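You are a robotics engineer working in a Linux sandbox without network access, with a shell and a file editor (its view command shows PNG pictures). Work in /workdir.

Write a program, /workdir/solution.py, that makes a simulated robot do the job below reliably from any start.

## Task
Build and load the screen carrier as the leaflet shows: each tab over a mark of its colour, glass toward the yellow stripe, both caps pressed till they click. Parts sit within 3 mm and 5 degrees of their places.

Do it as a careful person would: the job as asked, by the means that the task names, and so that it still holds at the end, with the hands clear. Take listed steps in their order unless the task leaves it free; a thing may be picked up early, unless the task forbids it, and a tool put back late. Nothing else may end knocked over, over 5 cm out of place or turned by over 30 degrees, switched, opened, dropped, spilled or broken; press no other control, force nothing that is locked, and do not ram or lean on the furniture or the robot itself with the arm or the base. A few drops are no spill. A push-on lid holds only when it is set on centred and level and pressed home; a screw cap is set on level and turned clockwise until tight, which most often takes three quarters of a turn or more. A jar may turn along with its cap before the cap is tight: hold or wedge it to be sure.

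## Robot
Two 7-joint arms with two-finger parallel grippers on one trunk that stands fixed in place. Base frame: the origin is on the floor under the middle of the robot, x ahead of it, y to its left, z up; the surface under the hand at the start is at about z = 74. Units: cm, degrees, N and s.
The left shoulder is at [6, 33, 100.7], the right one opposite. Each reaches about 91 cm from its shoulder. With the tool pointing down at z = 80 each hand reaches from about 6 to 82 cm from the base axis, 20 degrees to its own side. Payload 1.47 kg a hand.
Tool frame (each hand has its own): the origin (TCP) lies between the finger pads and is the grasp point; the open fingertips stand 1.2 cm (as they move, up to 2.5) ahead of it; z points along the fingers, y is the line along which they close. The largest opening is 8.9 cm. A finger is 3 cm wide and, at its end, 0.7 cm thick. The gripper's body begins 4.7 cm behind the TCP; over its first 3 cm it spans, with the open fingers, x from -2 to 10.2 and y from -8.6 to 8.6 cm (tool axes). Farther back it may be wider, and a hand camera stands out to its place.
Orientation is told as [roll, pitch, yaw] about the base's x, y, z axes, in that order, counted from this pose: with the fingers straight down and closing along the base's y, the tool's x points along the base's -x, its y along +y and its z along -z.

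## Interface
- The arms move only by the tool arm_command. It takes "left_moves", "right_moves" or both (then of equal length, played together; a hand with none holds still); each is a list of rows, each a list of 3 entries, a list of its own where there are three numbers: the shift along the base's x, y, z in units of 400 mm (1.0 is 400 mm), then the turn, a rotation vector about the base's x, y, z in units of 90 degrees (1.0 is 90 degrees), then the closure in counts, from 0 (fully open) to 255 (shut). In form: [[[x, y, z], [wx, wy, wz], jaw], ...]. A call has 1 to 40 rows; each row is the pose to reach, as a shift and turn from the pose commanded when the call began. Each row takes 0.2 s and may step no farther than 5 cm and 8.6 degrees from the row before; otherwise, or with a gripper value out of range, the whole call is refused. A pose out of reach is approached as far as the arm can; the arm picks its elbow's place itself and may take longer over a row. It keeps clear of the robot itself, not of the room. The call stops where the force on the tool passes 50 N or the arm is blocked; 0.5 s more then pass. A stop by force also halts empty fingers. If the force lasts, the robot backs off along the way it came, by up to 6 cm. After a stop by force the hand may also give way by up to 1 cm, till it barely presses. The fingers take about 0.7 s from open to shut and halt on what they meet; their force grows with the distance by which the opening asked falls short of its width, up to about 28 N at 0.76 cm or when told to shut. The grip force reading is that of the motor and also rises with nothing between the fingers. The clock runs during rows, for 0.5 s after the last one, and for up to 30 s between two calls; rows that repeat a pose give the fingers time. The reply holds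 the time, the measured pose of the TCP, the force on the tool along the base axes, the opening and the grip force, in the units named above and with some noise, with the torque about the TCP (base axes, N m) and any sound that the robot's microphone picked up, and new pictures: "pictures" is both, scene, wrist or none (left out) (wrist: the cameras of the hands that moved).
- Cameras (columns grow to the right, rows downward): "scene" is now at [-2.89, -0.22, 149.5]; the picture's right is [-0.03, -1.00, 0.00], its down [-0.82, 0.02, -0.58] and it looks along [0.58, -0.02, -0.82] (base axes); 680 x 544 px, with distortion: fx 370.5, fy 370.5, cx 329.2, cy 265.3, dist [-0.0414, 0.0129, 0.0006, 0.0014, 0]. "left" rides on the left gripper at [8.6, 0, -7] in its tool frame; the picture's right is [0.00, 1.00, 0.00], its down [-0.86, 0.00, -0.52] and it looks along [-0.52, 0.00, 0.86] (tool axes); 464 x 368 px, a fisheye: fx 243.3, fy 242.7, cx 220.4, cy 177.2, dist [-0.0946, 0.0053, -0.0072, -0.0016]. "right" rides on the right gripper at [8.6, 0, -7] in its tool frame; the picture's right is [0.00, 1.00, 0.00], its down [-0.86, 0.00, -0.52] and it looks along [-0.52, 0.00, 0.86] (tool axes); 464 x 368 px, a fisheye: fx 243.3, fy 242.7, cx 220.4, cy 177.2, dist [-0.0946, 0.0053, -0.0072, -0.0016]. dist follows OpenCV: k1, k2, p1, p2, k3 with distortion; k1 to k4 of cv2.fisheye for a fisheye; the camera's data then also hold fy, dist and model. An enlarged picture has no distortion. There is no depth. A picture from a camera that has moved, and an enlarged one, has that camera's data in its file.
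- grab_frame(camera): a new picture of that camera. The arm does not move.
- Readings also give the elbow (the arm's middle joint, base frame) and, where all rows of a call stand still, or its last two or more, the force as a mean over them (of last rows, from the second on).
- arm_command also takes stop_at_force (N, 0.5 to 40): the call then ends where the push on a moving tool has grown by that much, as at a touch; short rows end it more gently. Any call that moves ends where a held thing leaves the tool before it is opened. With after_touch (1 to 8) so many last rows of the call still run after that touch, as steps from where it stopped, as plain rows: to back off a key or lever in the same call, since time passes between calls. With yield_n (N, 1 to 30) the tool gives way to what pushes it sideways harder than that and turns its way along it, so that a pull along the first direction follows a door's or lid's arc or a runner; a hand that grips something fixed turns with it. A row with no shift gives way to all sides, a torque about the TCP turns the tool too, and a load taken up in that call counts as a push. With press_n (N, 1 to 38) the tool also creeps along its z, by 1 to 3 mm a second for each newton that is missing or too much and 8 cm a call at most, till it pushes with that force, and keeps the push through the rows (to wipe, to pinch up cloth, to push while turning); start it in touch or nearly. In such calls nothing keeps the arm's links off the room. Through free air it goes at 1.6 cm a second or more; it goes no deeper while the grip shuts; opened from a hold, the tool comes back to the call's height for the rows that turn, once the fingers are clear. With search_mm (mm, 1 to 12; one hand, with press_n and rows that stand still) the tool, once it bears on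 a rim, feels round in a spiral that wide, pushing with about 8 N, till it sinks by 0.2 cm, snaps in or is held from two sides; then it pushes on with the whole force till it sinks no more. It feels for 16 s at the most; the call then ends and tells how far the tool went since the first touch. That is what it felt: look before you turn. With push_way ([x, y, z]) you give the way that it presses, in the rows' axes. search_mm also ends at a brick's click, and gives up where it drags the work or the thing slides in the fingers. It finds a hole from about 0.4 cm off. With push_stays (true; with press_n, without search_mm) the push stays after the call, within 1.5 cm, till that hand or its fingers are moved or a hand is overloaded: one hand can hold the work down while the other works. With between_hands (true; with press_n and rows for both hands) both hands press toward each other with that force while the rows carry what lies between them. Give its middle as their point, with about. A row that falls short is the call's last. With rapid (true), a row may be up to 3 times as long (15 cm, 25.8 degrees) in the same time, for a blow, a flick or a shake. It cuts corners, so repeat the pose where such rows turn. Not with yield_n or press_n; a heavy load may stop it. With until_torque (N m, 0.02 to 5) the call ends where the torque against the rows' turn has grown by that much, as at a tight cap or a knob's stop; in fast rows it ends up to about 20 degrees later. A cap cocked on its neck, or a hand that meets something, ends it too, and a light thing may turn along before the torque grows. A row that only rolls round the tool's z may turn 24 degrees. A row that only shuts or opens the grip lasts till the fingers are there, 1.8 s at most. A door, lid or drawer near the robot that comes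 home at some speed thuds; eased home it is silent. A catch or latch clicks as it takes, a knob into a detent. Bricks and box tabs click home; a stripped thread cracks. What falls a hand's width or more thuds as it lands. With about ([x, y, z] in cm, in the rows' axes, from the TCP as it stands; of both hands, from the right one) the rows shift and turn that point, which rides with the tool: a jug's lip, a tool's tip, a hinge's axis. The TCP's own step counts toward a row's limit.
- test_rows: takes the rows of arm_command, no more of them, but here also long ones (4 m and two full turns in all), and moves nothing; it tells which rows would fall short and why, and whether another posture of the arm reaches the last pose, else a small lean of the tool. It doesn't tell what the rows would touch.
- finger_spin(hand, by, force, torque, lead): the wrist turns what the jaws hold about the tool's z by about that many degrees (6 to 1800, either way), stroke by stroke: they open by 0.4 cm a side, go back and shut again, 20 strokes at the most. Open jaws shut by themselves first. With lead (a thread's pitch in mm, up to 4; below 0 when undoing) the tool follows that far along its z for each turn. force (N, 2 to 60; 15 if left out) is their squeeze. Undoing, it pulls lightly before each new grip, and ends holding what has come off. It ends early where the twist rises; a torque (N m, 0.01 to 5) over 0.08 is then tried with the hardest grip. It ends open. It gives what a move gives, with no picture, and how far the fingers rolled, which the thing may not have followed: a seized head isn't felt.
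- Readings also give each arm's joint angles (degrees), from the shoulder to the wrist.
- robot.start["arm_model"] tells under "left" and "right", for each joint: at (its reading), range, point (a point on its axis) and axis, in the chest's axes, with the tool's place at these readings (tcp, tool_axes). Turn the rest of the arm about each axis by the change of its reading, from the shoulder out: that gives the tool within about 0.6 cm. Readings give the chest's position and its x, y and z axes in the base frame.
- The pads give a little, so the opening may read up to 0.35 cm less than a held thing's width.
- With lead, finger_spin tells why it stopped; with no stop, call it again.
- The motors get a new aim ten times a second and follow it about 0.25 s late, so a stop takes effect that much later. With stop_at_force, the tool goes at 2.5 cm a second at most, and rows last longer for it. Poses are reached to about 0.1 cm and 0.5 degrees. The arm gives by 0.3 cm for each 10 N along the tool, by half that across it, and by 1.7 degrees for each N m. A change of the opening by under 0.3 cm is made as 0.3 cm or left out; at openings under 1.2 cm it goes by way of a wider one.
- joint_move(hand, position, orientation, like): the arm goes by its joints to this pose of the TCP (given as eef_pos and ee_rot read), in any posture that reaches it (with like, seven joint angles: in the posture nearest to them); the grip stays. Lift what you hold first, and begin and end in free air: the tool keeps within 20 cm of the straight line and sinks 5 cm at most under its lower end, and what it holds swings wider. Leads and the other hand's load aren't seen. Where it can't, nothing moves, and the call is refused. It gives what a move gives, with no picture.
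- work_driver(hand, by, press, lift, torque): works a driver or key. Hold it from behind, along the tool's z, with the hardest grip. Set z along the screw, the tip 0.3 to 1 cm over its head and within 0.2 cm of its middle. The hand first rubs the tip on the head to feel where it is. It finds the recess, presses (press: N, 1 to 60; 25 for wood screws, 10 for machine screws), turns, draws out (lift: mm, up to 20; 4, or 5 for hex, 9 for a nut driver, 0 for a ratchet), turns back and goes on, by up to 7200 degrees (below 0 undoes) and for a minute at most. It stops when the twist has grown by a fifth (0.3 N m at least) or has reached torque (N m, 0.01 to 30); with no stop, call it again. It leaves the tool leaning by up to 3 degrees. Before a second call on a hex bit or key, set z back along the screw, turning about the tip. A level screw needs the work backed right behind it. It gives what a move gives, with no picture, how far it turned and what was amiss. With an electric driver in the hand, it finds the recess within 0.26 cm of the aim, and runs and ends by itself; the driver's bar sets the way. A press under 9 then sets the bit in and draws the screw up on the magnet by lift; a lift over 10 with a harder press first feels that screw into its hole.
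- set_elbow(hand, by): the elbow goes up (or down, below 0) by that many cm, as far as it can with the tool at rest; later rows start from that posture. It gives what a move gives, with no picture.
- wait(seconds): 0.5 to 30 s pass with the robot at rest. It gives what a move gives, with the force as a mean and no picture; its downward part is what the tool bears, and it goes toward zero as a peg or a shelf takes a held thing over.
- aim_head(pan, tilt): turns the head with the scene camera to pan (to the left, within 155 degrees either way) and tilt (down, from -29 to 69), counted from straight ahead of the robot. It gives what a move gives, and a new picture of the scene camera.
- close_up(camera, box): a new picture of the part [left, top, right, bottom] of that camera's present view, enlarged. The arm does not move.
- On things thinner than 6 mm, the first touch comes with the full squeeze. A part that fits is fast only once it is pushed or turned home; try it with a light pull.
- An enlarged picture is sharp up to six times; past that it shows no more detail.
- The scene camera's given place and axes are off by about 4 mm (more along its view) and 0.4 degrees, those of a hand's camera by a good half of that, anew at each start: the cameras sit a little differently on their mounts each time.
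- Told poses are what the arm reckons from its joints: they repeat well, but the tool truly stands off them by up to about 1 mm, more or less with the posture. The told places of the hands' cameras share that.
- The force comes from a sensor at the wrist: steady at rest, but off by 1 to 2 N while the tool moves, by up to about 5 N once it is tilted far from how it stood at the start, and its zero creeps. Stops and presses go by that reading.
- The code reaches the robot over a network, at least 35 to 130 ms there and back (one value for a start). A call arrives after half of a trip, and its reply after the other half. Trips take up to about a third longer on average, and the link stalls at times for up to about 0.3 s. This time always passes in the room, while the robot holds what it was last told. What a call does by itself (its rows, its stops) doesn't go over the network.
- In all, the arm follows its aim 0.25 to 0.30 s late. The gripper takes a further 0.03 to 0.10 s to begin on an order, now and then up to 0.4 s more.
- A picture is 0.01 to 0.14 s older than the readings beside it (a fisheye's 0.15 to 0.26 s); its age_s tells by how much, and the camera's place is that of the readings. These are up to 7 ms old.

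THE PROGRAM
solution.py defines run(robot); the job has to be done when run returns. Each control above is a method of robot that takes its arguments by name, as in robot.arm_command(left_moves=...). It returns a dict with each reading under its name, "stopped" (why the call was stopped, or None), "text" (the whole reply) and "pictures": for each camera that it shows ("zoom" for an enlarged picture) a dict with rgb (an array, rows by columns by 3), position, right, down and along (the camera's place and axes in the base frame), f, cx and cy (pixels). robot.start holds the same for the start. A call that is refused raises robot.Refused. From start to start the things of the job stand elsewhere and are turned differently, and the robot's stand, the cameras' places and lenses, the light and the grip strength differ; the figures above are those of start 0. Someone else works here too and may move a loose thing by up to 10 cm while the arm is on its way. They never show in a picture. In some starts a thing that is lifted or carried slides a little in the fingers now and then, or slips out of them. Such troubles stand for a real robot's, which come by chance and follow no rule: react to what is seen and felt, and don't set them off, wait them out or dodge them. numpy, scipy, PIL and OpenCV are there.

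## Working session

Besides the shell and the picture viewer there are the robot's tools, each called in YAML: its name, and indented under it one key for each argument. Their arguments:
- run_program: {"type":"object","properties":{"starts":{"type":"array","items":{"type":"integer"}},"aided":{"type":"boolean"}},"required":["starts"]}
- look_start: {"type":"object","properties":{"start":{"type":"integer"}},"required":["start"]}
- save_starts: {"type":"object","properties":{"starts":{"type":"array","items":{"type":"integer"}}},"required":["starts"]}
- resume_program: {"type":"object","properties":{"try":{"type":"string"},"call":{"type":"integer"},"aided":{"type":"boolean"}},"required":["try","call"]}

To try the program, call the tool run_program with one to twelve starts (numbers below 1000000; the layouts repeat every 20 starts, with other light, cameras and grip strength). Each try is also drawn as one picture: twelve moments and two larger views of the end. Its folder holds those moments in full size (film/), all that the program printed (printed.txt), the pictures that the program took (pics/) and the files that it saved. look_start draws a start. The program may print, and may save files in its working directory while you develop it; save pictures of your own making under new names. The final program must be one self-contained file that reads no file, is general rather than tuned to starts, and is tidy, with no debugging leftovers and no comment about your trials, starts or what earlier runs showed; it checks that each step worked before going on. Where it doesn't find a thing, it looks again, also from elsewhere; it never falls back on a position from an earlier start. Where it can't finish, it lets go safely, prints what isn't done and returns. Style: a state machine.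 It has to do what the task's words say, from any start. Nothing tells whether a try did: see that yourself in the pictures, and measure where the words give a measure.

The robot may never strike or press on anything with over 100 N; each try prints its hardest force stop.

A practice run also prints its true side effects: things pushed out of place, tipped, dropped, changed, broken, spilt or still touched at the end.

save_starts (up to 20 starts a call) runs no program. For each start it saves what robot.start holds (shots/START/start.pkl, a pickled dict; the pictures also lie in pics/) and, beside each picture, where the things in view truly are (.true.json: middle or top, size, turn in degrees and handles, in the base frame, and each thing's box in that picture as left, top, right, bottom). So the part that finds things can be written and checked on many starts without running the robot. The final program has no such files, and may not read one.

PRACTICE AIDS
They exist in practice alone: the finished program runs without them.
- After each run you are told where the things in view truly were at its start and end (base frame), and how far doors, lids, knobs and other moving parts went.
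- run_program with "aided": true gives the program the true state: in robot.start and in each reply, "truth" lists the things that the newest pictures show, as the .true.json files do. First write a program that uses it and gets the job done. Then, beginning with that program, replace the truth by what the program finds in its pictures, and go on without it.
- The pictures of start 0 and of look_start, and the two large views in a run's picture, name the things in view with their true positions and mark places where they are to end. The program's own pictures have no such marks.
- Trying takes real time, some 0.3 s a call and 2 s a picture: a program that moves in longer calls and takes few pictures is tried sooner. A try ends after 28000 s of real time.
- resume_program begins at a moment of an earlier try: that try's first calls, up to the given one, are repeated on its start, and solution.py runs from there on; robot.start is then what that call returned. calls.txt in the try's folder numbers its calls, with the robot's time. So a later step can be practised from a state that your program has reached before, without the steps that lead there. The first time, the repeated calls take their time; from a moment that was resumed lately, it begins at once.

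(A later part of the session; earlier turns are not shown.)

```bash
cd /workdir && ls && wc -l src/*.py && cat src/f_fallen.py
```

```text
backup
build.sh
dev
pics
runs
shots
solution.py
src
start0
view
   133 src/a_geometry.py
   327 src/b_vision.py
   122 src/b_volume.py
   282 src/c_parts.py
   264 src/d_arm.py
   192 src/e_plan.py
   251 src/e_rescue.py
   236 src/f_bench.py
   218 src/f_fallen.py
   535 src/g_job.py
  2560 total
# ---------------------------------------------------------------- finding a part that has fallen

ANY_WAY = (0.5, 0.5, 0.5, 3.0, 3.0, 6.0)


def telling(skin):
    """The skin with its areas weighted: a small patch of a strong colour tells more than a dull face."""
    skin = skin.copy()
    for tint in np.unique(skin[:, 7]):
        own = skin[:, 7] == tint
        skin[own, 6] *= (1.0 if tint < len(HUES) else 0.35) / np.sqrt(skin[own, 6].sum())
    return skin


def thinned(skin, count, random):
    picks = random.choice(len(skin), count, p=skin[:, 6] / skin[:, 6].sum())
    return np.c_[skin[picks, :6], np.full(count, skin[:, 6].sum() / count), skin[picks, 7]]


def hot_spots(clues, tint, near, reach):
    """The points in space that several pictures show in this colour though nothing known is there."""
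    axes = [np.arange(near[k] - reach, near[k] + reach, 0.6) for k in (0, 1)] + [np.arange(0.2, 15, 0.6) + TABLE]
    grid = np.stack(np.meshgrid(*axes), -1).reshape(-1, 3)
    votes = sum(each.gain(grid, tint) for each in clues) * reachable(grid)
    return grid[votes > max(0.7, 0.6 * votes.max())]


def about(pivots, turns):
    return stacked(turns, pivots - (turns @ pivots[..., None])[..., 0])


def agreement(clues, kind, poses, count, strictness, random):
    """How well the pictures bear out each pose, judged by so many samples of the part's skin and edges."""
    patches, edges = thinned(telling(kind.skin), count, random), random.choice(kind.contour, count)
    return sum(each.colours(poses, patches, strictness) + 0.03 * len(kind.contour) * each.lines(poses, edges)
               for each in clues)


def candidates(clues, kind, expected, reach, random):
    """Poses that explain the new colours in the pictures."""
    skin, poses = kind.skin, list(expected)
    for tint in {skin[-1, 7], skin[:, 7].min()}:
        spots = hot_spots(clues, int(tint), expected[0][:3, 3], reach)
        if len(spots):
            tumbles = Rotation.from_euler("xyz", random.normal(0, (100, 30, 35), (8000, 3)), degrees=True)
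            turns = expected[0][:3, :3] @ tumbles.as_matrix()
            points = random.choice(skin[skin[:, 7] == tint, :3], len(turns))
            seeds = stacked(turns, random.choice(spots, len(turns)) - (turns @ points[..., None])[..., 0])
            ranks = np.argsort(-agreement(clues, kind, seeds, 60, 0.2, random))
            poses += list(seeds[ranks[:40 if tint == skin[-1, 7] else 15]])
    return improved(clues, kind, poses, random)


def improved(clues, kind, poses, random):
    """The poses to which ever finer guesses lead from these, the best first."""
    marks = kind.skin[kind.skin[:, 7] == kind.skin[-1, 7], :3]
    quarter_turns = Rotation.create_group("O").as_matrix()
    for progress in np.linspace(0.0, 1.0, 24):
        count = 1500 // len(poses)
        sizes = 0.1 ** progress * random.uniform(0.0, 1.0, (len(poses) * count, 1))
        sizes[::count] = 0.0
        turns = Rotation.from_rotvec(random.normal(0, (30, 15, 15), (len(sizes), 3)) * sizes, degrees=True)
        moves = about(random.choice(marks, len(sizes)), turns.as_matrix())
        moves[:, :3, 3] += random.normal(0, 1.0, (len(sizes), 3)) * sizes
        moves[1::count] = about(marks.mean(axis=0), random.choice(quarter_turns, len(poses)))
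        guesses = np.repeat(poses, count, axis=0) @ moves
        scores = agreement(clues, kind, guesses, int(100 + 150 * progress), 0.2 + 0.5 * progress, random)
        scores, guesses = scores.reshape(-1, count), guesses.reshape(-1, count, 4, 4)
        poses, scores = guesses[np.arange(len(poses)), scores.argmax(axis=1)], scores.max(axis=1)
        poses = distinct(poses[np.argsort(-scores)], kind, 0.8)[:int(60 - 50 * progress)]
    return poses


def mismatch(kind, one, other):
    """How far a part's corners lie apart between two poses, at the most."""
    return norm(corners_of([(one, *kind.boxes[0])]) - corners_of([(other, *kind.boxes[0])])).max()


def distinct(poses, kind, apart):
    kept = []
    for pose in poses:
        if all(mismatch(kind, pose, other) > apart for other in kept):
            kept.append(pose)
    return kept


def flipped(kind, pose):
    """The poses in which a part fills the same room."""
    middle = frame(z=-kind.size[2] / 2)
    return [pose @ middle @ frame(0, 0, 0, *turn) @ inverse(middle) for turn in np.eye(4, 3, -1) * 180]


def on_table(kind, pose):
    """The nearest pose in which a long part lies on the table with one of its long faces."""
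    middle = frame(z=-kind.size[2] / 2)
    x, y, _, yaw, _, roll = unframe(pose @ middle)
    quarters = round(roll / 90)
    return frame(x, y, TABLE + kind.size[2 - quarters % 2] / 2, yaw, 0.0, 90 * quarters) @ inverse(middle)


def merit_of(sight):
    return (sight.support - 0.4) * sight.visible / 25


def turn_between(one, other):
    return np.degrees(Rotation.from_matrix(one[:3, :3].T @ other[:3, :3]).magnitude())


def see_body(pictures, kind, guess, freedom):
    """Fits all of a part's edges, first loosely and then closely."""
    for reach in (0.6, 0.3):
        hidden = [picture.behind(boxes_of([Part(kind, guess)])) for picture in pictures]
        sight = fit(hidden, kind.contour, guess, 2 * reach * np.array(freedom), reach)
        guess = sight.pose
    return sight


def locate(pictures, kind, expected, things, random, reach=24.0):
    """The likeliest fit of a part that is none of the known things, or None.

    expected holds poses that it may have, the one in which it was last seen first.
    """
    clues = [Clues(picture, blocks_of(things)) for picture in pictures]
    pictures = [picture.behind(boxes_of(things)) for picture in pictures]

    def likeliest(guesses):
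        sights = [see_body(pictures, kind, guess, ANY_WAY) for guess in guesses]
        twins = [pose for thing in things if thing.kind.size == kind.size for pose in flipped(kind, thing.pose)]
        sights = [sight for sight in sights if all(mismatch(kind, sight.pose, twin) > 1.2 for twin in twins)]
        return max(sights, default=None, key=lambda sight: (
            merit_of(sight) - turn_between(sight.pose, expected[0]) / 150
            + sum(each.colours(sight.pose[None], telling(kind.skin), 0.5)[0] for each in clues)))

    sight = likeliest(candidates(clues, kind, expected, reach, random) + expected)
    sight = sight and likeliest([sight.pose, on_table(kind, sight.pose)])
    return likeliest(flipped(kind, sight.pose)) if sight and not kind.is_screen else sight


def spot(picture, kind, expected, things, searched, random):
    """Roughly where a picture of the whole table shows the part, or else where it was last seen."""
    if kind is not CAP:
        sight = locate([picture], kind, expected, things, random, 60.0)
        return sight.pose if sight else expected[0]
    known = [thing.pose for thing in things if thing.kind is CAP]
    paper = boxes_of(thing for thing in things if thing.kind is LEAFLET)    # is as white as a cap
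    poses = [pose for pose in search_table(picture.behind(boxes_of(things)), CAP, 0.55) if is_new(pose, known)]
    return min(poses + expected[:1],
               key=lambda pose: (not is_new(pose, searched), overlap(boxes_of([Part(CAP, pose)]), paper, 3.0) > 0))


def laid_flat(kind, pose):
    """A part that lies on its side, but for a little, is taken to lie quite so."""
    _, width, height = kind.size
    lean = (np.degrees(np.arctan2(pose[2, 2], pose[2, 1])) + 90.0) % 180.0 - 90.0
    middle = frame(z=-height / 2)
    if kind is not CAP and mismatch(kind, pose, on_table(kind, pose)) < 0.8:
        return on_table(kind, pose)
    if abs(np.radians(lean)) * height < width < height:
        return pose @ middle @ frame(roll=lean) @ inverse(middle)
    return pose


def stands_free(part, things):
    """Whether a part stands upright on the table, with room round it."""
    upright = part.pose[2, 2] > 0.9 and abs(part.pose[2, 3] - TABLE - part.kind.rest) < 0.6
    return upright and not overlap(boxes_of([part]), boxes_of(each for each in things if each.kind is not GROUND), 3.0)


def pinched(kind, held, span):
    """The pose nearest to this one in the tool's frame at which fingers that close on the span hold the part."""
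    middle = frame(z=-kind.size[2] / 2)
    centre = held @ middle
    across = centre[:3, 1 if span == kind.size[1] else 2]
    turn = Rotation.align_vectors([(0.0, np.sign(across[1]), 0.0)], [across])[0].as_matrix()
    centre = about(np.array([0.0, 0.0, 1.0]), turn[None])[0] @ centre
    centre[1, 3] = 0.0
    return centre @ inverse(middle)


def clues_in_hand(picture, tool, span, things):
    """What a picture shows beyond the hand and the known things, all in the tool's frame."""
    picture.pose = inverse(tool) @ picture.pose
    known = [(inverse(tool) @ pose, *rest) for pose, *rest in blocks_of(things)]
    hand = hand_boxes(np.eye(4), span)
    clues = Clues(picture, known + [(pose, "black", low, high) for pose, low, high in hand])
    clues.picture = picture.behind(hand)
    return clues


def see_in_hand(clues, load):
    """The fit of a part that may have slid and turned between the fingers; one for each flip."""
    kind = load.kind

    def refined(pose):
        for reach in (0.6, 0.3):
            hidden = clues.picture.behind(boxes_of([Part(kind, pose)]))
            sight = fit([hidden], moved_edges(kind.contour, pose), np.eye(4), (0.5, 0.05, 0.5, 0.3, 3.0, 0.3), reach)
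            sight.pose = pose = sight.pose @ pose
        return sight

    shifts = itertools.product(np.arange(-2.4, 2.5, 0.4), np.arange(-2.4, 2.5, 0.4), range(-30, 31, 3))
    slides = np.array([frame(x, 0.0, z + 1.5, pitch=pitch) @ frame(z=-1.5) for x, z, pitch in shifts])
    scores = agreement([clues], kind, slides @ load.pose, 200, 0.7, np.random.default_rng(0))
    sights = [refined(pose @ frame(x=along)) for pose in (load.pose, slides[scores.argmax()] @ load.pose)
              for along in (0.0, -0.8, 0.8)]
    best = max(sights, key=lambda sight: sight.support + 0.04 * (sight is sights[0]))
    return [best, *map(refined, flipped(kind, best.pose)[1:] if kind in (PANEL, RAIL) else [])]


def see_wedged(clues, load, random):
    """The pose of a part that may be wedged askew between the fingers, from two views."""
    turns = Rotation.from_rotvec(random.normal(0, 25, (8000, 3)), degrees=True)
    seeds = about(np.array([0.0, 0.0, 1.5]), turns.as_matrix()) @ load.pose
    ranks = np.argsort(-agreement(clues, load.kind, seeds, 100, 0.7, random))
    pairs = [[see_body([each.picture], load.kind, pose, (0.3, 0.3, 0.3, 1.0, 1.0, 2.0)) for each in clues]
             for pose in improved(clues, load.kind, seeds[ranks[:40]], random)]
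    first, second = max(pairs, key=lambda pair: min(sight.support for sight in pair))
    return halfway(first.pose, second.pose)
```

```bash
cd /workdir && cat src/c_parts.py && cat dev/capset.py
```

```text
# ---------------------------------------------------------------- the things

SLOTS = np.linspace(-7.2, 7.2, 7)
SLOT_COLOURS = ["green"] * 3 + ["purple"] * 2 + ["red"] * 2
TAB_PLACES = {"green": 5.6, "purple": 3.0, "red": -5.0}
TAB_HEIGHTS = {"green": 1.3, "purple": 1.5, "red": 1.7}
HOLDER_SLOTS = np.linspace(-8.7, 8.7, 7)
PIN_SPACING = 9.4
GROOVE = 8.6
LEAFLET_LEAN = frame(pitch=35.0)
BASE_SIZE = np.array([22.8, 21.0, 1.6])


def box(x, y, low, high, length, width):
    return np.array([x - length / 2, y - width / 2, low]), np.array([x + length / 2, y + width / 2, high])


def grips(offsets, tilts):
    return list(itertools.product(offsets, (0, 180), tilts))


@dataclass(eq=False)
class Kind:
    """The looks of a kind of part and the ways to handle it."""
    name: str
    size: tuple             # length, width and height of its body
    rest: float             # height of its top over the table, where it waits
    patches: list           # for searching by colour
    edges: np.ndarray       # for fitting, seen from above
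    blocks: list            # its shape in colours, the most telling last, for finding it however it lies
    extras: list = field(default_factory=list)      # boxes of what stands out from the body
    depth: float = 0.0      # how far the fingers reach down past its top
    openings: tuple = ()    # of the fingers, to take it and to let it go
    entry: float = 0.0      # how far it slides into its seat
    grips: list = field(default_factory=list)       # offset along it, yaw and tilt of the hand
    turns: tuple = (0,)     # about its upright axis, that leave it the same
    least: float = 0.6      # score from which a search takes it for found

    @property
    def is_screen(self):
        return self in SCREENS.values()

    @property
    def tab(self):
        """Where along a screen its tab stands."""
        return TAB_PLACES[self.name.split()[0]]

    @property
    def headings(self):
        """Those that a search has to try."""
        return [0] if self is CAP else range(0, 360 // len(self.turns), 2)

    @property
    def boxes(self):
        length, width, height = self.size
        return [box(0, 0, -height, 0, length, width)] * (height > 0) + self.extras

    @cached_property
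    def skin(self):
        return skin_of(self.blocks)

    @cached_property
    def contour(self):
        return contour_of(self.blocks)


class Drum(Kind):
    """A round part with a hole in its bottom."""

    def rim(self, z, share=1.0):
        return circle(0.0, 0.0, z * self.size[2], share * self.size[0] / 2 - 0.015, 16)

    @cached_property
    def skin(self):
        samples = [(point, unit(point * (1, 1, 0))) for z in (-0.15, -0.38, -0.62, -0.85) for point in self.rim(z)]
        samples += [(point, (0, 0, 1 + 2 * z))
                    for z in (0, -1) for share in (0.55, 0.85) for point in self.rim(z, share)]
        return np.array([[*point, *normal, 0.15, TINTS.index(tint)]
                         for tint in ("plain", "white") for point, normal in samples])

    @cached_property
    def contour(self):
        """The rims and the hole, and those lines along the wall at which it turns out of sight."""
        top, bottom = self.rim(0), self.rim(-1)
        facets = unit(np.array(top) + np.roll(top, 1, axis=0))
        edges = [outline(top, "any", wall=False), outline(bottom[::-1], "any", wall=False, normal=(0, 0, -1)),
                 outline(self.rim(-1, 0.33), "white", wall=False, normal=(0, 0, -1))]
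        for k, facet in enumerate(facets):
            edges += [edge(top[k], top[k - 1], "any", normal=facet),
                      edge(bottom[k - 1], bottom[k], "any", normal=facet)]
            for near, far in itertools.permutations((facets[k - 1], facet)):
                edges.append(edge(top[k - 1], bottom[k - 1], "any", spacing=0.2, normal=near))
                edges[-1][:, 6:9] = far
        return np.vstack(edges)


def base_kind():
    length, width, height = BASE_SIZE
    marks = [(colour, u, TAB_PLACES[colour]) for u, colour in zip(SLOTS, SLOT_COLOURS)]
    patches = [patch(colour, 1.0, u + np.array([-0.4, 0.4]), v + np.array([-1.1, 1.1]), height)
               for colour, u, v in marks]
    patches.append(patch("yellow", 2.0, -10.77, np.linspace(-7, 7, 6), height))
    edges = [outline(rectangle(u, v, height, 1.6, 3.2), colour, wall=False) for colour, u, v in marks]
    edges.append(edge((-10.28, -7.2, height), (-10.28, 7.2, height), "yellow", wall=False))
    edges.append(outline(rectangle(0, 0, height, length, width), "black", spacing=0.7))
    blocks = [("black", *box(0, 0, 0, height, length, width)), ("yellow", *box(-10.77, 0, 1, height + 0.01, 1.0, 14.4)),
              *((colour, *box(u, v, 1, height + 0.01, 1.6, 3.2)) for colour, u, v in marks)]
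    return Kind("base", (length, width, 0.0), 0.0, patches, np.vstack(edges), blocks,
                [box(0, 0, 0, height, length, width)])


def panel_kind():
    mouths = [(-10.1, -8.7), *((u - 0.455, u + 0.455) for u in SLOTS), (8.7, 10.1)]
    edges = [edge((-10.6, -0.55, 0), (10.6, -0.55, 0), "blue"),
             edge((10.6, -0.5, 0), (10.6, 0.25, 0), "blue", spacing=0.15),
             edge((-10.6, 0.25, 0), (-10.6, -0.5, 0), "blue", spacing=0.15)]
    for low, high in mouths:
        edges += [edge((low, -0.08, 0), (low, 0.28, 0), "blue", wall=False),
                  edge((high, 0.28, 0), (high, -0.08, 0), "blue", wall=False)]
    for (_, low), (high, _) in zip(mouths, mouths[1:]):
        edges.append(edge((high, 0.55, -0.45), (low, 0.55, -0.45), "blue"))
    ribs = np.linspace(-8.4, 8.4, 8)
    patches = [patch("blue", 2.0, np.linspace(-10.3, 10.3, 12), -0.3, (0.0, -2.0, -4.5)),
               patch("blue", 1.0, ribs, 0.3, 0.0),
               patch("blue", -1.0, (-11.3, 11.3), -0.2, 0.0),
               patch("blue", -1.0, ribs, (-1.1, 1.1), 0.0)]
    cuts = np.sort([-10.6, -9.85, -8.95, *(SLOTS - 0.2), *(SLOTS + 0.2), 8.95, 9.85, 10.6])
    blocks = [block("blue", (-10.6, 10.6), (-0.55, -0.05), (-6.6, 0)),
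              *(block("blue", rib, (-0.05, 0.55), (-5.5, -0.2)) for rib in cuts.reshape(-1, 2))]
    return Kind("side panel", (21.2, 1.1, 6.6), 7.1, patches, np.vstack(edges), blocks, depth=3.2,
                openings=(2.3, 2.1), entry=1.1, grips=grips((0.0, -2.5, 2.5, -4.5, 4.5), (0, 10, 20, 30)))


def rail_kind():
    edges = [outline(rectangle(0, 0, 0, 20.0, 0.81), "orange"),
             edge((10, -0.3, 0), (10, 0.3, 0), "orange", spacing=0.1),
             edge((-10, 0.3, 0), (-10, -0.3, 0), "orange", spacing=0.1)]
    along = np.linspace(-9.6, 9.6, 10)
    patches = [patch("orange", 2.0, along, 0.0, (0.0, -1.0, -2.0)),
               patch("orange", -1.0, (-10.6, 10.6), 0.0, 0.0),
               patch("orange", -1.0, along, (-0.9, 0.9), 0.0)]
    feet = ((-10, -8.92), (-8.28, 8.28), (8.92, 10))
    blocks = [block("plain", (-0.3, 0.3), (-0.3, 0.3), (0, 2.1)), block("orange", (-10, 10), (-0.4, 0.4), (-2.05, 0)),
              *(block("orange", foot, (-0.4, 0.4), (-3.5, -2.05)) for foot in feet)]
    return Kind("cross rail", (20.0, 0.8, 3.5), 4.0, patches, np.vstack(edges), blocks,
                [box(0, 0, 0, 2.1, 0.9, 0.9)], depth=2.2, openings=(2.2, 1.7), entry=1.4,
                grips=grips((1.0, 3.5, 5.5), (0, 10, 20, 30)), turns=(0, 180), least=0.55)


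def screen_kind(colour):
    place, top = TAB_PLACES[colour], TAB_HEIGHTS[colour]
    corners = np.array([(place - 1.1, 0.19, 0.1), (place - 1.1, 0.19, top),
                        (place + 1.1, 0.19, top), (place + 1.1, 0.19, 0.1)])
    edges = [edge(*ends[::side], colour, wall=False, spacing=0.2, normal=(0, -side, 0))
             for ends in zip(corners[1:], corners) for side in (-1, 1)]
    patches = [patch(colour, 2.0, place + np.array([-0.7, 0.0, 0.7]), 0.2, (0.3, top - 0.4)),
               patch(colour, -1.0, place + np.array([-1.6, 1.6]), 0.2, (0.3, top - 0.4))]
    blocks = [block("black", (-8.2, 8.2), (-0.15, 0.15), (-7.4, 0)),
              block("plain", (-8.05, 8.05), (-0.16, -0.15), (-7.25, -0.15)),
              block("orange", (-7.25, 3.75), (-0.17, -0.16), (-2.85, -1.55)),
              block(colour, (place - 1.1, place + 1.1), (0.15, 0.19), (-1.25, top))]
    return Kind(f"{colour} screen", (16.4, 0.3, 7.4), 8.0, patches, np.vstack(edges), blocks,
                [box(place, 0.19, 0, top, 2.2, 0.1)], depth=1.7, openings=(1.5, 0.95), entry=5.5,
                grips=grips((0.0, -0.3, 0.3, -2.0, 2.0), (0, 10, 20)))


def bar_kind():
    edges = [outline(rectangle(0, 0, 0, 22.0, 2.4), "any"),
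             edge((11, -1, 0), (11, 1, 0), "any", spacing=0.2),
             edge((-11, 1, 0), (-11, -1, 0), "any", spacing=0.2)]
    edges += [outline(circle(x, 0, 0, 0.515)[::-1], "any", wall=False) for x in (-PIN_SPACING, PIN_SPACING)]
    along = np.linspace(-10.5, 10.5, 8)
    patches = [patch("grey", 3.0, along, (-0.7, 0.7), 0.0),
               patch("table", 1.0, along, (-2.4, 2.4), -0.5),
               patch("grey", -1.0, along, (-2.0, 2.0), -0.5),
               patch("grey", -0.7, (-11.8, 11.8), (-0.5, 0.5), -0.5)]
    blocks = [block("grey", (-11, 11), (-1.2, 1.2), (-1, 0))]
    return Kind("keeper bar", (22.0, 2.4, 1.0), 1.0, patches, np.vstack(edges), blocks, depth=0.88,
                openings=(4.0, 3.1), entry=2.1, grips=grips((-3.0,), (0, 10, 20, 30)), turns=(0, 180), least=0.75)


def cap_kind():
    def ring(tint, weight, radius, z):
        return tint, weight / 8, np.array(circle(0, 0, z, radius, 8))

    patches = [ring("white", 2.0, 0.6, 0.0), ring("white", -1.0, 1.6, 0.0), ring("table", 1.0, 2.4, -0.8)]
    leaning = [(offset, 0, tilt) for offset in (0.0, -0.75, 0.75) for tilt in (0, 15, 30, 40) if offset * tilt < 20]
    return Drum("cap", (2.2, 2.2, 1.7), 1.7, patches, outline(circle(0, 0, -0.12, 1.085, 16), "white", wall=False),
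                [block("white", (-0.98, 0.98), (-0.98, 0.98), (-1.7, 0))], depth=1.55, openings=(4.0, 3.2), entry=1.1,
                grips=leaning, turns=range(0, 360, 15), least=0.88)


def holder_kind():
    """The screens' holder, with x along the screens. Its patches are those of a full one."""
    along = np.linspace(-7.5, 7.5, 5)
    patches = [patch("dark", 3.0, along, HOLDER_SLOTS, 7.8),
               patch("table", -1.0, (-8.6, 8.6), np.linspace(-10.3, 10.3, 5), 2.2),
               patch("table", -1.0, along, (-10.3, 10.3), 2.2),
               patch("dark", -1.0, (-9.4, 9.4), HOLDER_SLOTS, 7.8),
               patch("dark", -1.0, along, (-10.2, 10.2), 7.8),
               patch("table", 1.0, (-10.0, 10.0), np.linspace(-10, 10, 5), 0.0),
               patch("table", 1.0, along, (-11.8, 11.8), 0.0)]
    for colour, place in TAB_PLACES.items():
        tabs = [side * place + x for side in (-1, 1) for x in (-0.8, 0.8)]
        patches += [patch(colour, 5.0, tabs, HOLDER_SLOTS, 8.8),
                    patch(colour, -5.0, tabs, HOLDER_SLOTS + 1.45, 8.8)]
    return Kind("screen holder", (18.0, 21.5, 0.0), 0.0, patches,
                outline(rectangle(0, 0, 2.2, 18.0, 21.5), "any", spacing=0.7),
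                [("white", *box(0, 0, 0, 2.2, 18.0, 21.5))], [box(0, 0, 0, 2.2, 18.0, 21.5)])


def leaflet_kind():
    """The leaflet's board, told by the two large drawings at its foot. It leans back."""
    paper = (-18.0, -14.2, -5.8, -2.0, 2.0, 5.0, 15.5, 18.0)
    patches = [patch("dark", 2.0, 0.0, (-12.5, -11.0, -9.0, -7.5, 9.0, 10.5), (2.2, 4.0, 6.0)),
               patch("dark", -2.0, 0.0, paper, (2.2, 4.0, 6.0)),
               patch("table", -2.0, 0.0, paper, (0.6, 4.0, 6.0)),
               patch("table", 1.0, 0.0, paper, -1.5)]
    patches = [(tint, weight, carry(LEAFLET_LEAN, points).round(2)) for tint, weight, points in patches]
    return Kind("leaflet", (0.0, 42.0, 0.0), 0.0, patches, np.zeros((0, 16)),
                [("any", *box(6.5, 0, 0, 33.0, 10.0, 42.0))], [box(5.0, 0, 0, 33.0, 10.0, 42.0)])


def obstacle_kind(name, *blocks):
    """A thing that is only known as an obstacle; its first block encloses it."""
    return Kind(name, (0.0, 0.0, 0.0), 0.0, [], np.zeros((0, 16)), list(blocks), [blocks[0][1:]])


BASE, HOLDER, LEAFLET = base_kind(), holder_kind(), leaflet_kind()
RACK = obstacle_kind("rack", block("grey", (-11.3, 11.3), (-7.5, 7.5), (0.0, 1.5)))
GROUND = obstacle_kind("table", block("plain", (-200, 200), (-200, 200), (TABLE - 50, TABLE)),
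                       block("table", (38, 100), (-59, 59), (TABLE - 50, TABLE + 0.01)))
PANEL, RAIL, BAR, CAP = panel_kind(), rail_kind(), bar_kind(), cap_kind()
SCREENS = {colour: screen_kind(colour) for colour in TAB_PLACES}


@dataclass(eq=False)
class Part:
    """A part and its pose: in the robot's frame while it is loose, else in that of what bears it."""
    kind: Kind
    pose: np.ndarray


def boxes_of(parts, pose=np.eye(4)):
    return [(pose @ part.pose, *each) for part in parts for each in part.kind.boxes]


def blocks_of(parts):
    return [(part.pose, *each) for part in parts for each in part.kind.blocks]


def edges_of(parts):
    return np.vstack([moved_edges(part.kind.edges, part.pose) for part in parts])


def patches_of(parts):
    return [(tint, weight, carry(part.pose, points).round(2))
            for part in parts for tint, weight, points in part.kind.patches]


def screens_in_holder(picture, holder):
    """Reads each slot's colour and which way its screen faces from the tabs."""
    screens = []
    for slot, turn, kind in itertools.product(HOLDER_SLOTS, (0, 180), SCREENS.values()):
        pose = frame(0.0, slot, kind.rest, turn)
        tint, _, points = kind.patches[0]
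        share = lookup(picture.tint(tint), picture.project(carry(holder @ pose, points))[None]).mean()
        screens.append((share, Part(kind, pose)))
    best = [max(screens[k:k + 6], key=lambda pair: pair[0]) for k in range(0, len(screens), 6)]
    return [part for share, part in best if share > 0.25]


def leaflet_steps():
    """The parts in the leaflet's order, each with its pose in the finished carrier."""
    return ([Part(PANEL, frame(0, 8.35, 7.13, 180)), Part(PANEL, frame(0, -8.35, 7.13))]
            + [Part(RAIL, frame(u, 0, 9.3, 90)) for u in (PIN_SPACING, -PIN_SPACING)]
            + [Part(SCREENS[colour], frame(u, 0, 9.0, 90))
               for u, colour in zip(SLOTS[::-1], SLOT_COLOURS[::-1])]
            + [Part(BAR, frame(0, 0, 10.3))]
            + [Part(CAP, frame(u, 0, 12.0)) for u in (PIN_SPACING, -PIN_SPACING)])


"""All cap cases with the true place and tilt, where known."""
import sys; sys.path.insert(0,'/workdir/dev')
from caps2 import *
def old(run,n,truth,tilt):
    d=load(f'/workdir/runs/{run}/case{n}.pkl'); b=d['bench']; part=Part(CAP,d['part'][1])
    return dict(name=f'{run[:3]}_{run[9:]}:{n}',pictures=d['pictures'],things=b.surroundings(part),expected=[d['last_seen'],part.pose,b.base@d['seat'][1]],truth=truth and np.array(truth),tilt=tilt)
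POS=[('032_start40',1,(52.6,-43.2,75.1),90),('032_start40',2,(52.6,-43.2,75.1),90),('033_start40',2,(48.2,-47.6,75.1),90),('033_start40',3,(48.2,-47.6,75.1),90),
 ('033_start40',4,(43.3,-44.9,74.8),180),('033_start40',5,(45.6,-48.1,75.1),90),('033_start40',6,(49.3,38.1,74.8),0),('033_start40',7,(48.5,34.9,74.8),180),('033_start40',8,(43.8,33.5,74.8),0),
 ('041_start74',2,(65.6,-45.7,74.8),180),('041_start74',7,(81.8,-41.8,74.8),180),('041_start74',10,(76.7,-45.7,74.8),0),('041_start88',2,(58.5,-11.8,74.8),0),('041_start88',3,(69.5,39.2,74.8),0),
 ('042_start74',2,(65.4,-44.5,75.1),90),('042_start74',3,(72.2,-43.6,74.8),0),('047_start112',1,(58,2.3,85.2),0),('047_start112',2,(58,2.3,85.2),0),('047_start112',5,(58,2.3,85.2),0),
 ('052_start1011',1,(54.3,-32.8,74.8),0),('052_start1011',2,(63,-45.5,74.8),0),('052_start1012',2,(57.2,2.4,85.2),0),('053_start1024',1,(40.7,-45.7,74.8),0),('061_start1051',2,(54.4,-32.8,74.8),0)]
NEG=[('032_start40',n) for n in (3,4,6,8,9,14)]+[('041_start75',n) for n in (3,4,5,6)]+[('041_start76',n) for n in (3,4,5,6)]+[('041_start91',n) for n in (5,6,7,8,9,10,12)]+[('044_start111',n) for n in (9,10)]+[('044_start112',n) for n in (3,4,5,6)]+[('047_start112',n) for n in (3,4)]
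def all_cases():
    new=[dict(c,tilt=90) for c in new_cases() if c['name'][5:] in ('300','314','355','369','412','466','350','394','408','467','524')]
    return new+[old(*p) for p in POS]+[old(r,n,None,None) for r,n in NEG]
def job(k):
    c=CASES[k]
    s=mod.locate(c['pictures'],CAP,c['expected'],c['things'],np.random.default_rng(SEED),24*.55**2)
    if not s: return c['name']+' none',None
    mid=carry(s.pose,(0,0,-.85)); tilt=np.degrees(np.arccos(np.clip(s.pose[2,2],-1,1)))
    t='NEG' if c['truth'] is None else f"err {norm(mid-c['truth']):.2f} tilt {tilt:.0f}/{c['tilt']} {'WRONG' if abs(tilt-c['tilt'])>20 or norm(mid-c['truth'])>0.8 else ''}"
    return f"{c['name']:14s} sup {s.support:.2f} vis {s.visible:3d} merit {merit_of(s):5.2f} {mid.round(1)} {s.pose[:3,2].round(2)} {t}",s.pose
if __name__=='__main__':
    import multiprocessing as mp
    SEED=int(sys.argv[1]); CASES=all_cases(); ims=[]
    if len(sys.argv)>2: CASES=CASES[eval('np.s_['+sys.argv[2]+']')]
    cv2.setNumThreads(1)
    with mp.get_context('fork').Pool(2) as p:
        for c,(line,pose) in zip(CASES,p.imap(job,range(len(CASES)))):
            print(line,flush=True)
            if pose is not None and len(ims)<64: ims+=[tile(q,pose) for q in c['pictures'][-4:]]
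    grid(ims,8)
```

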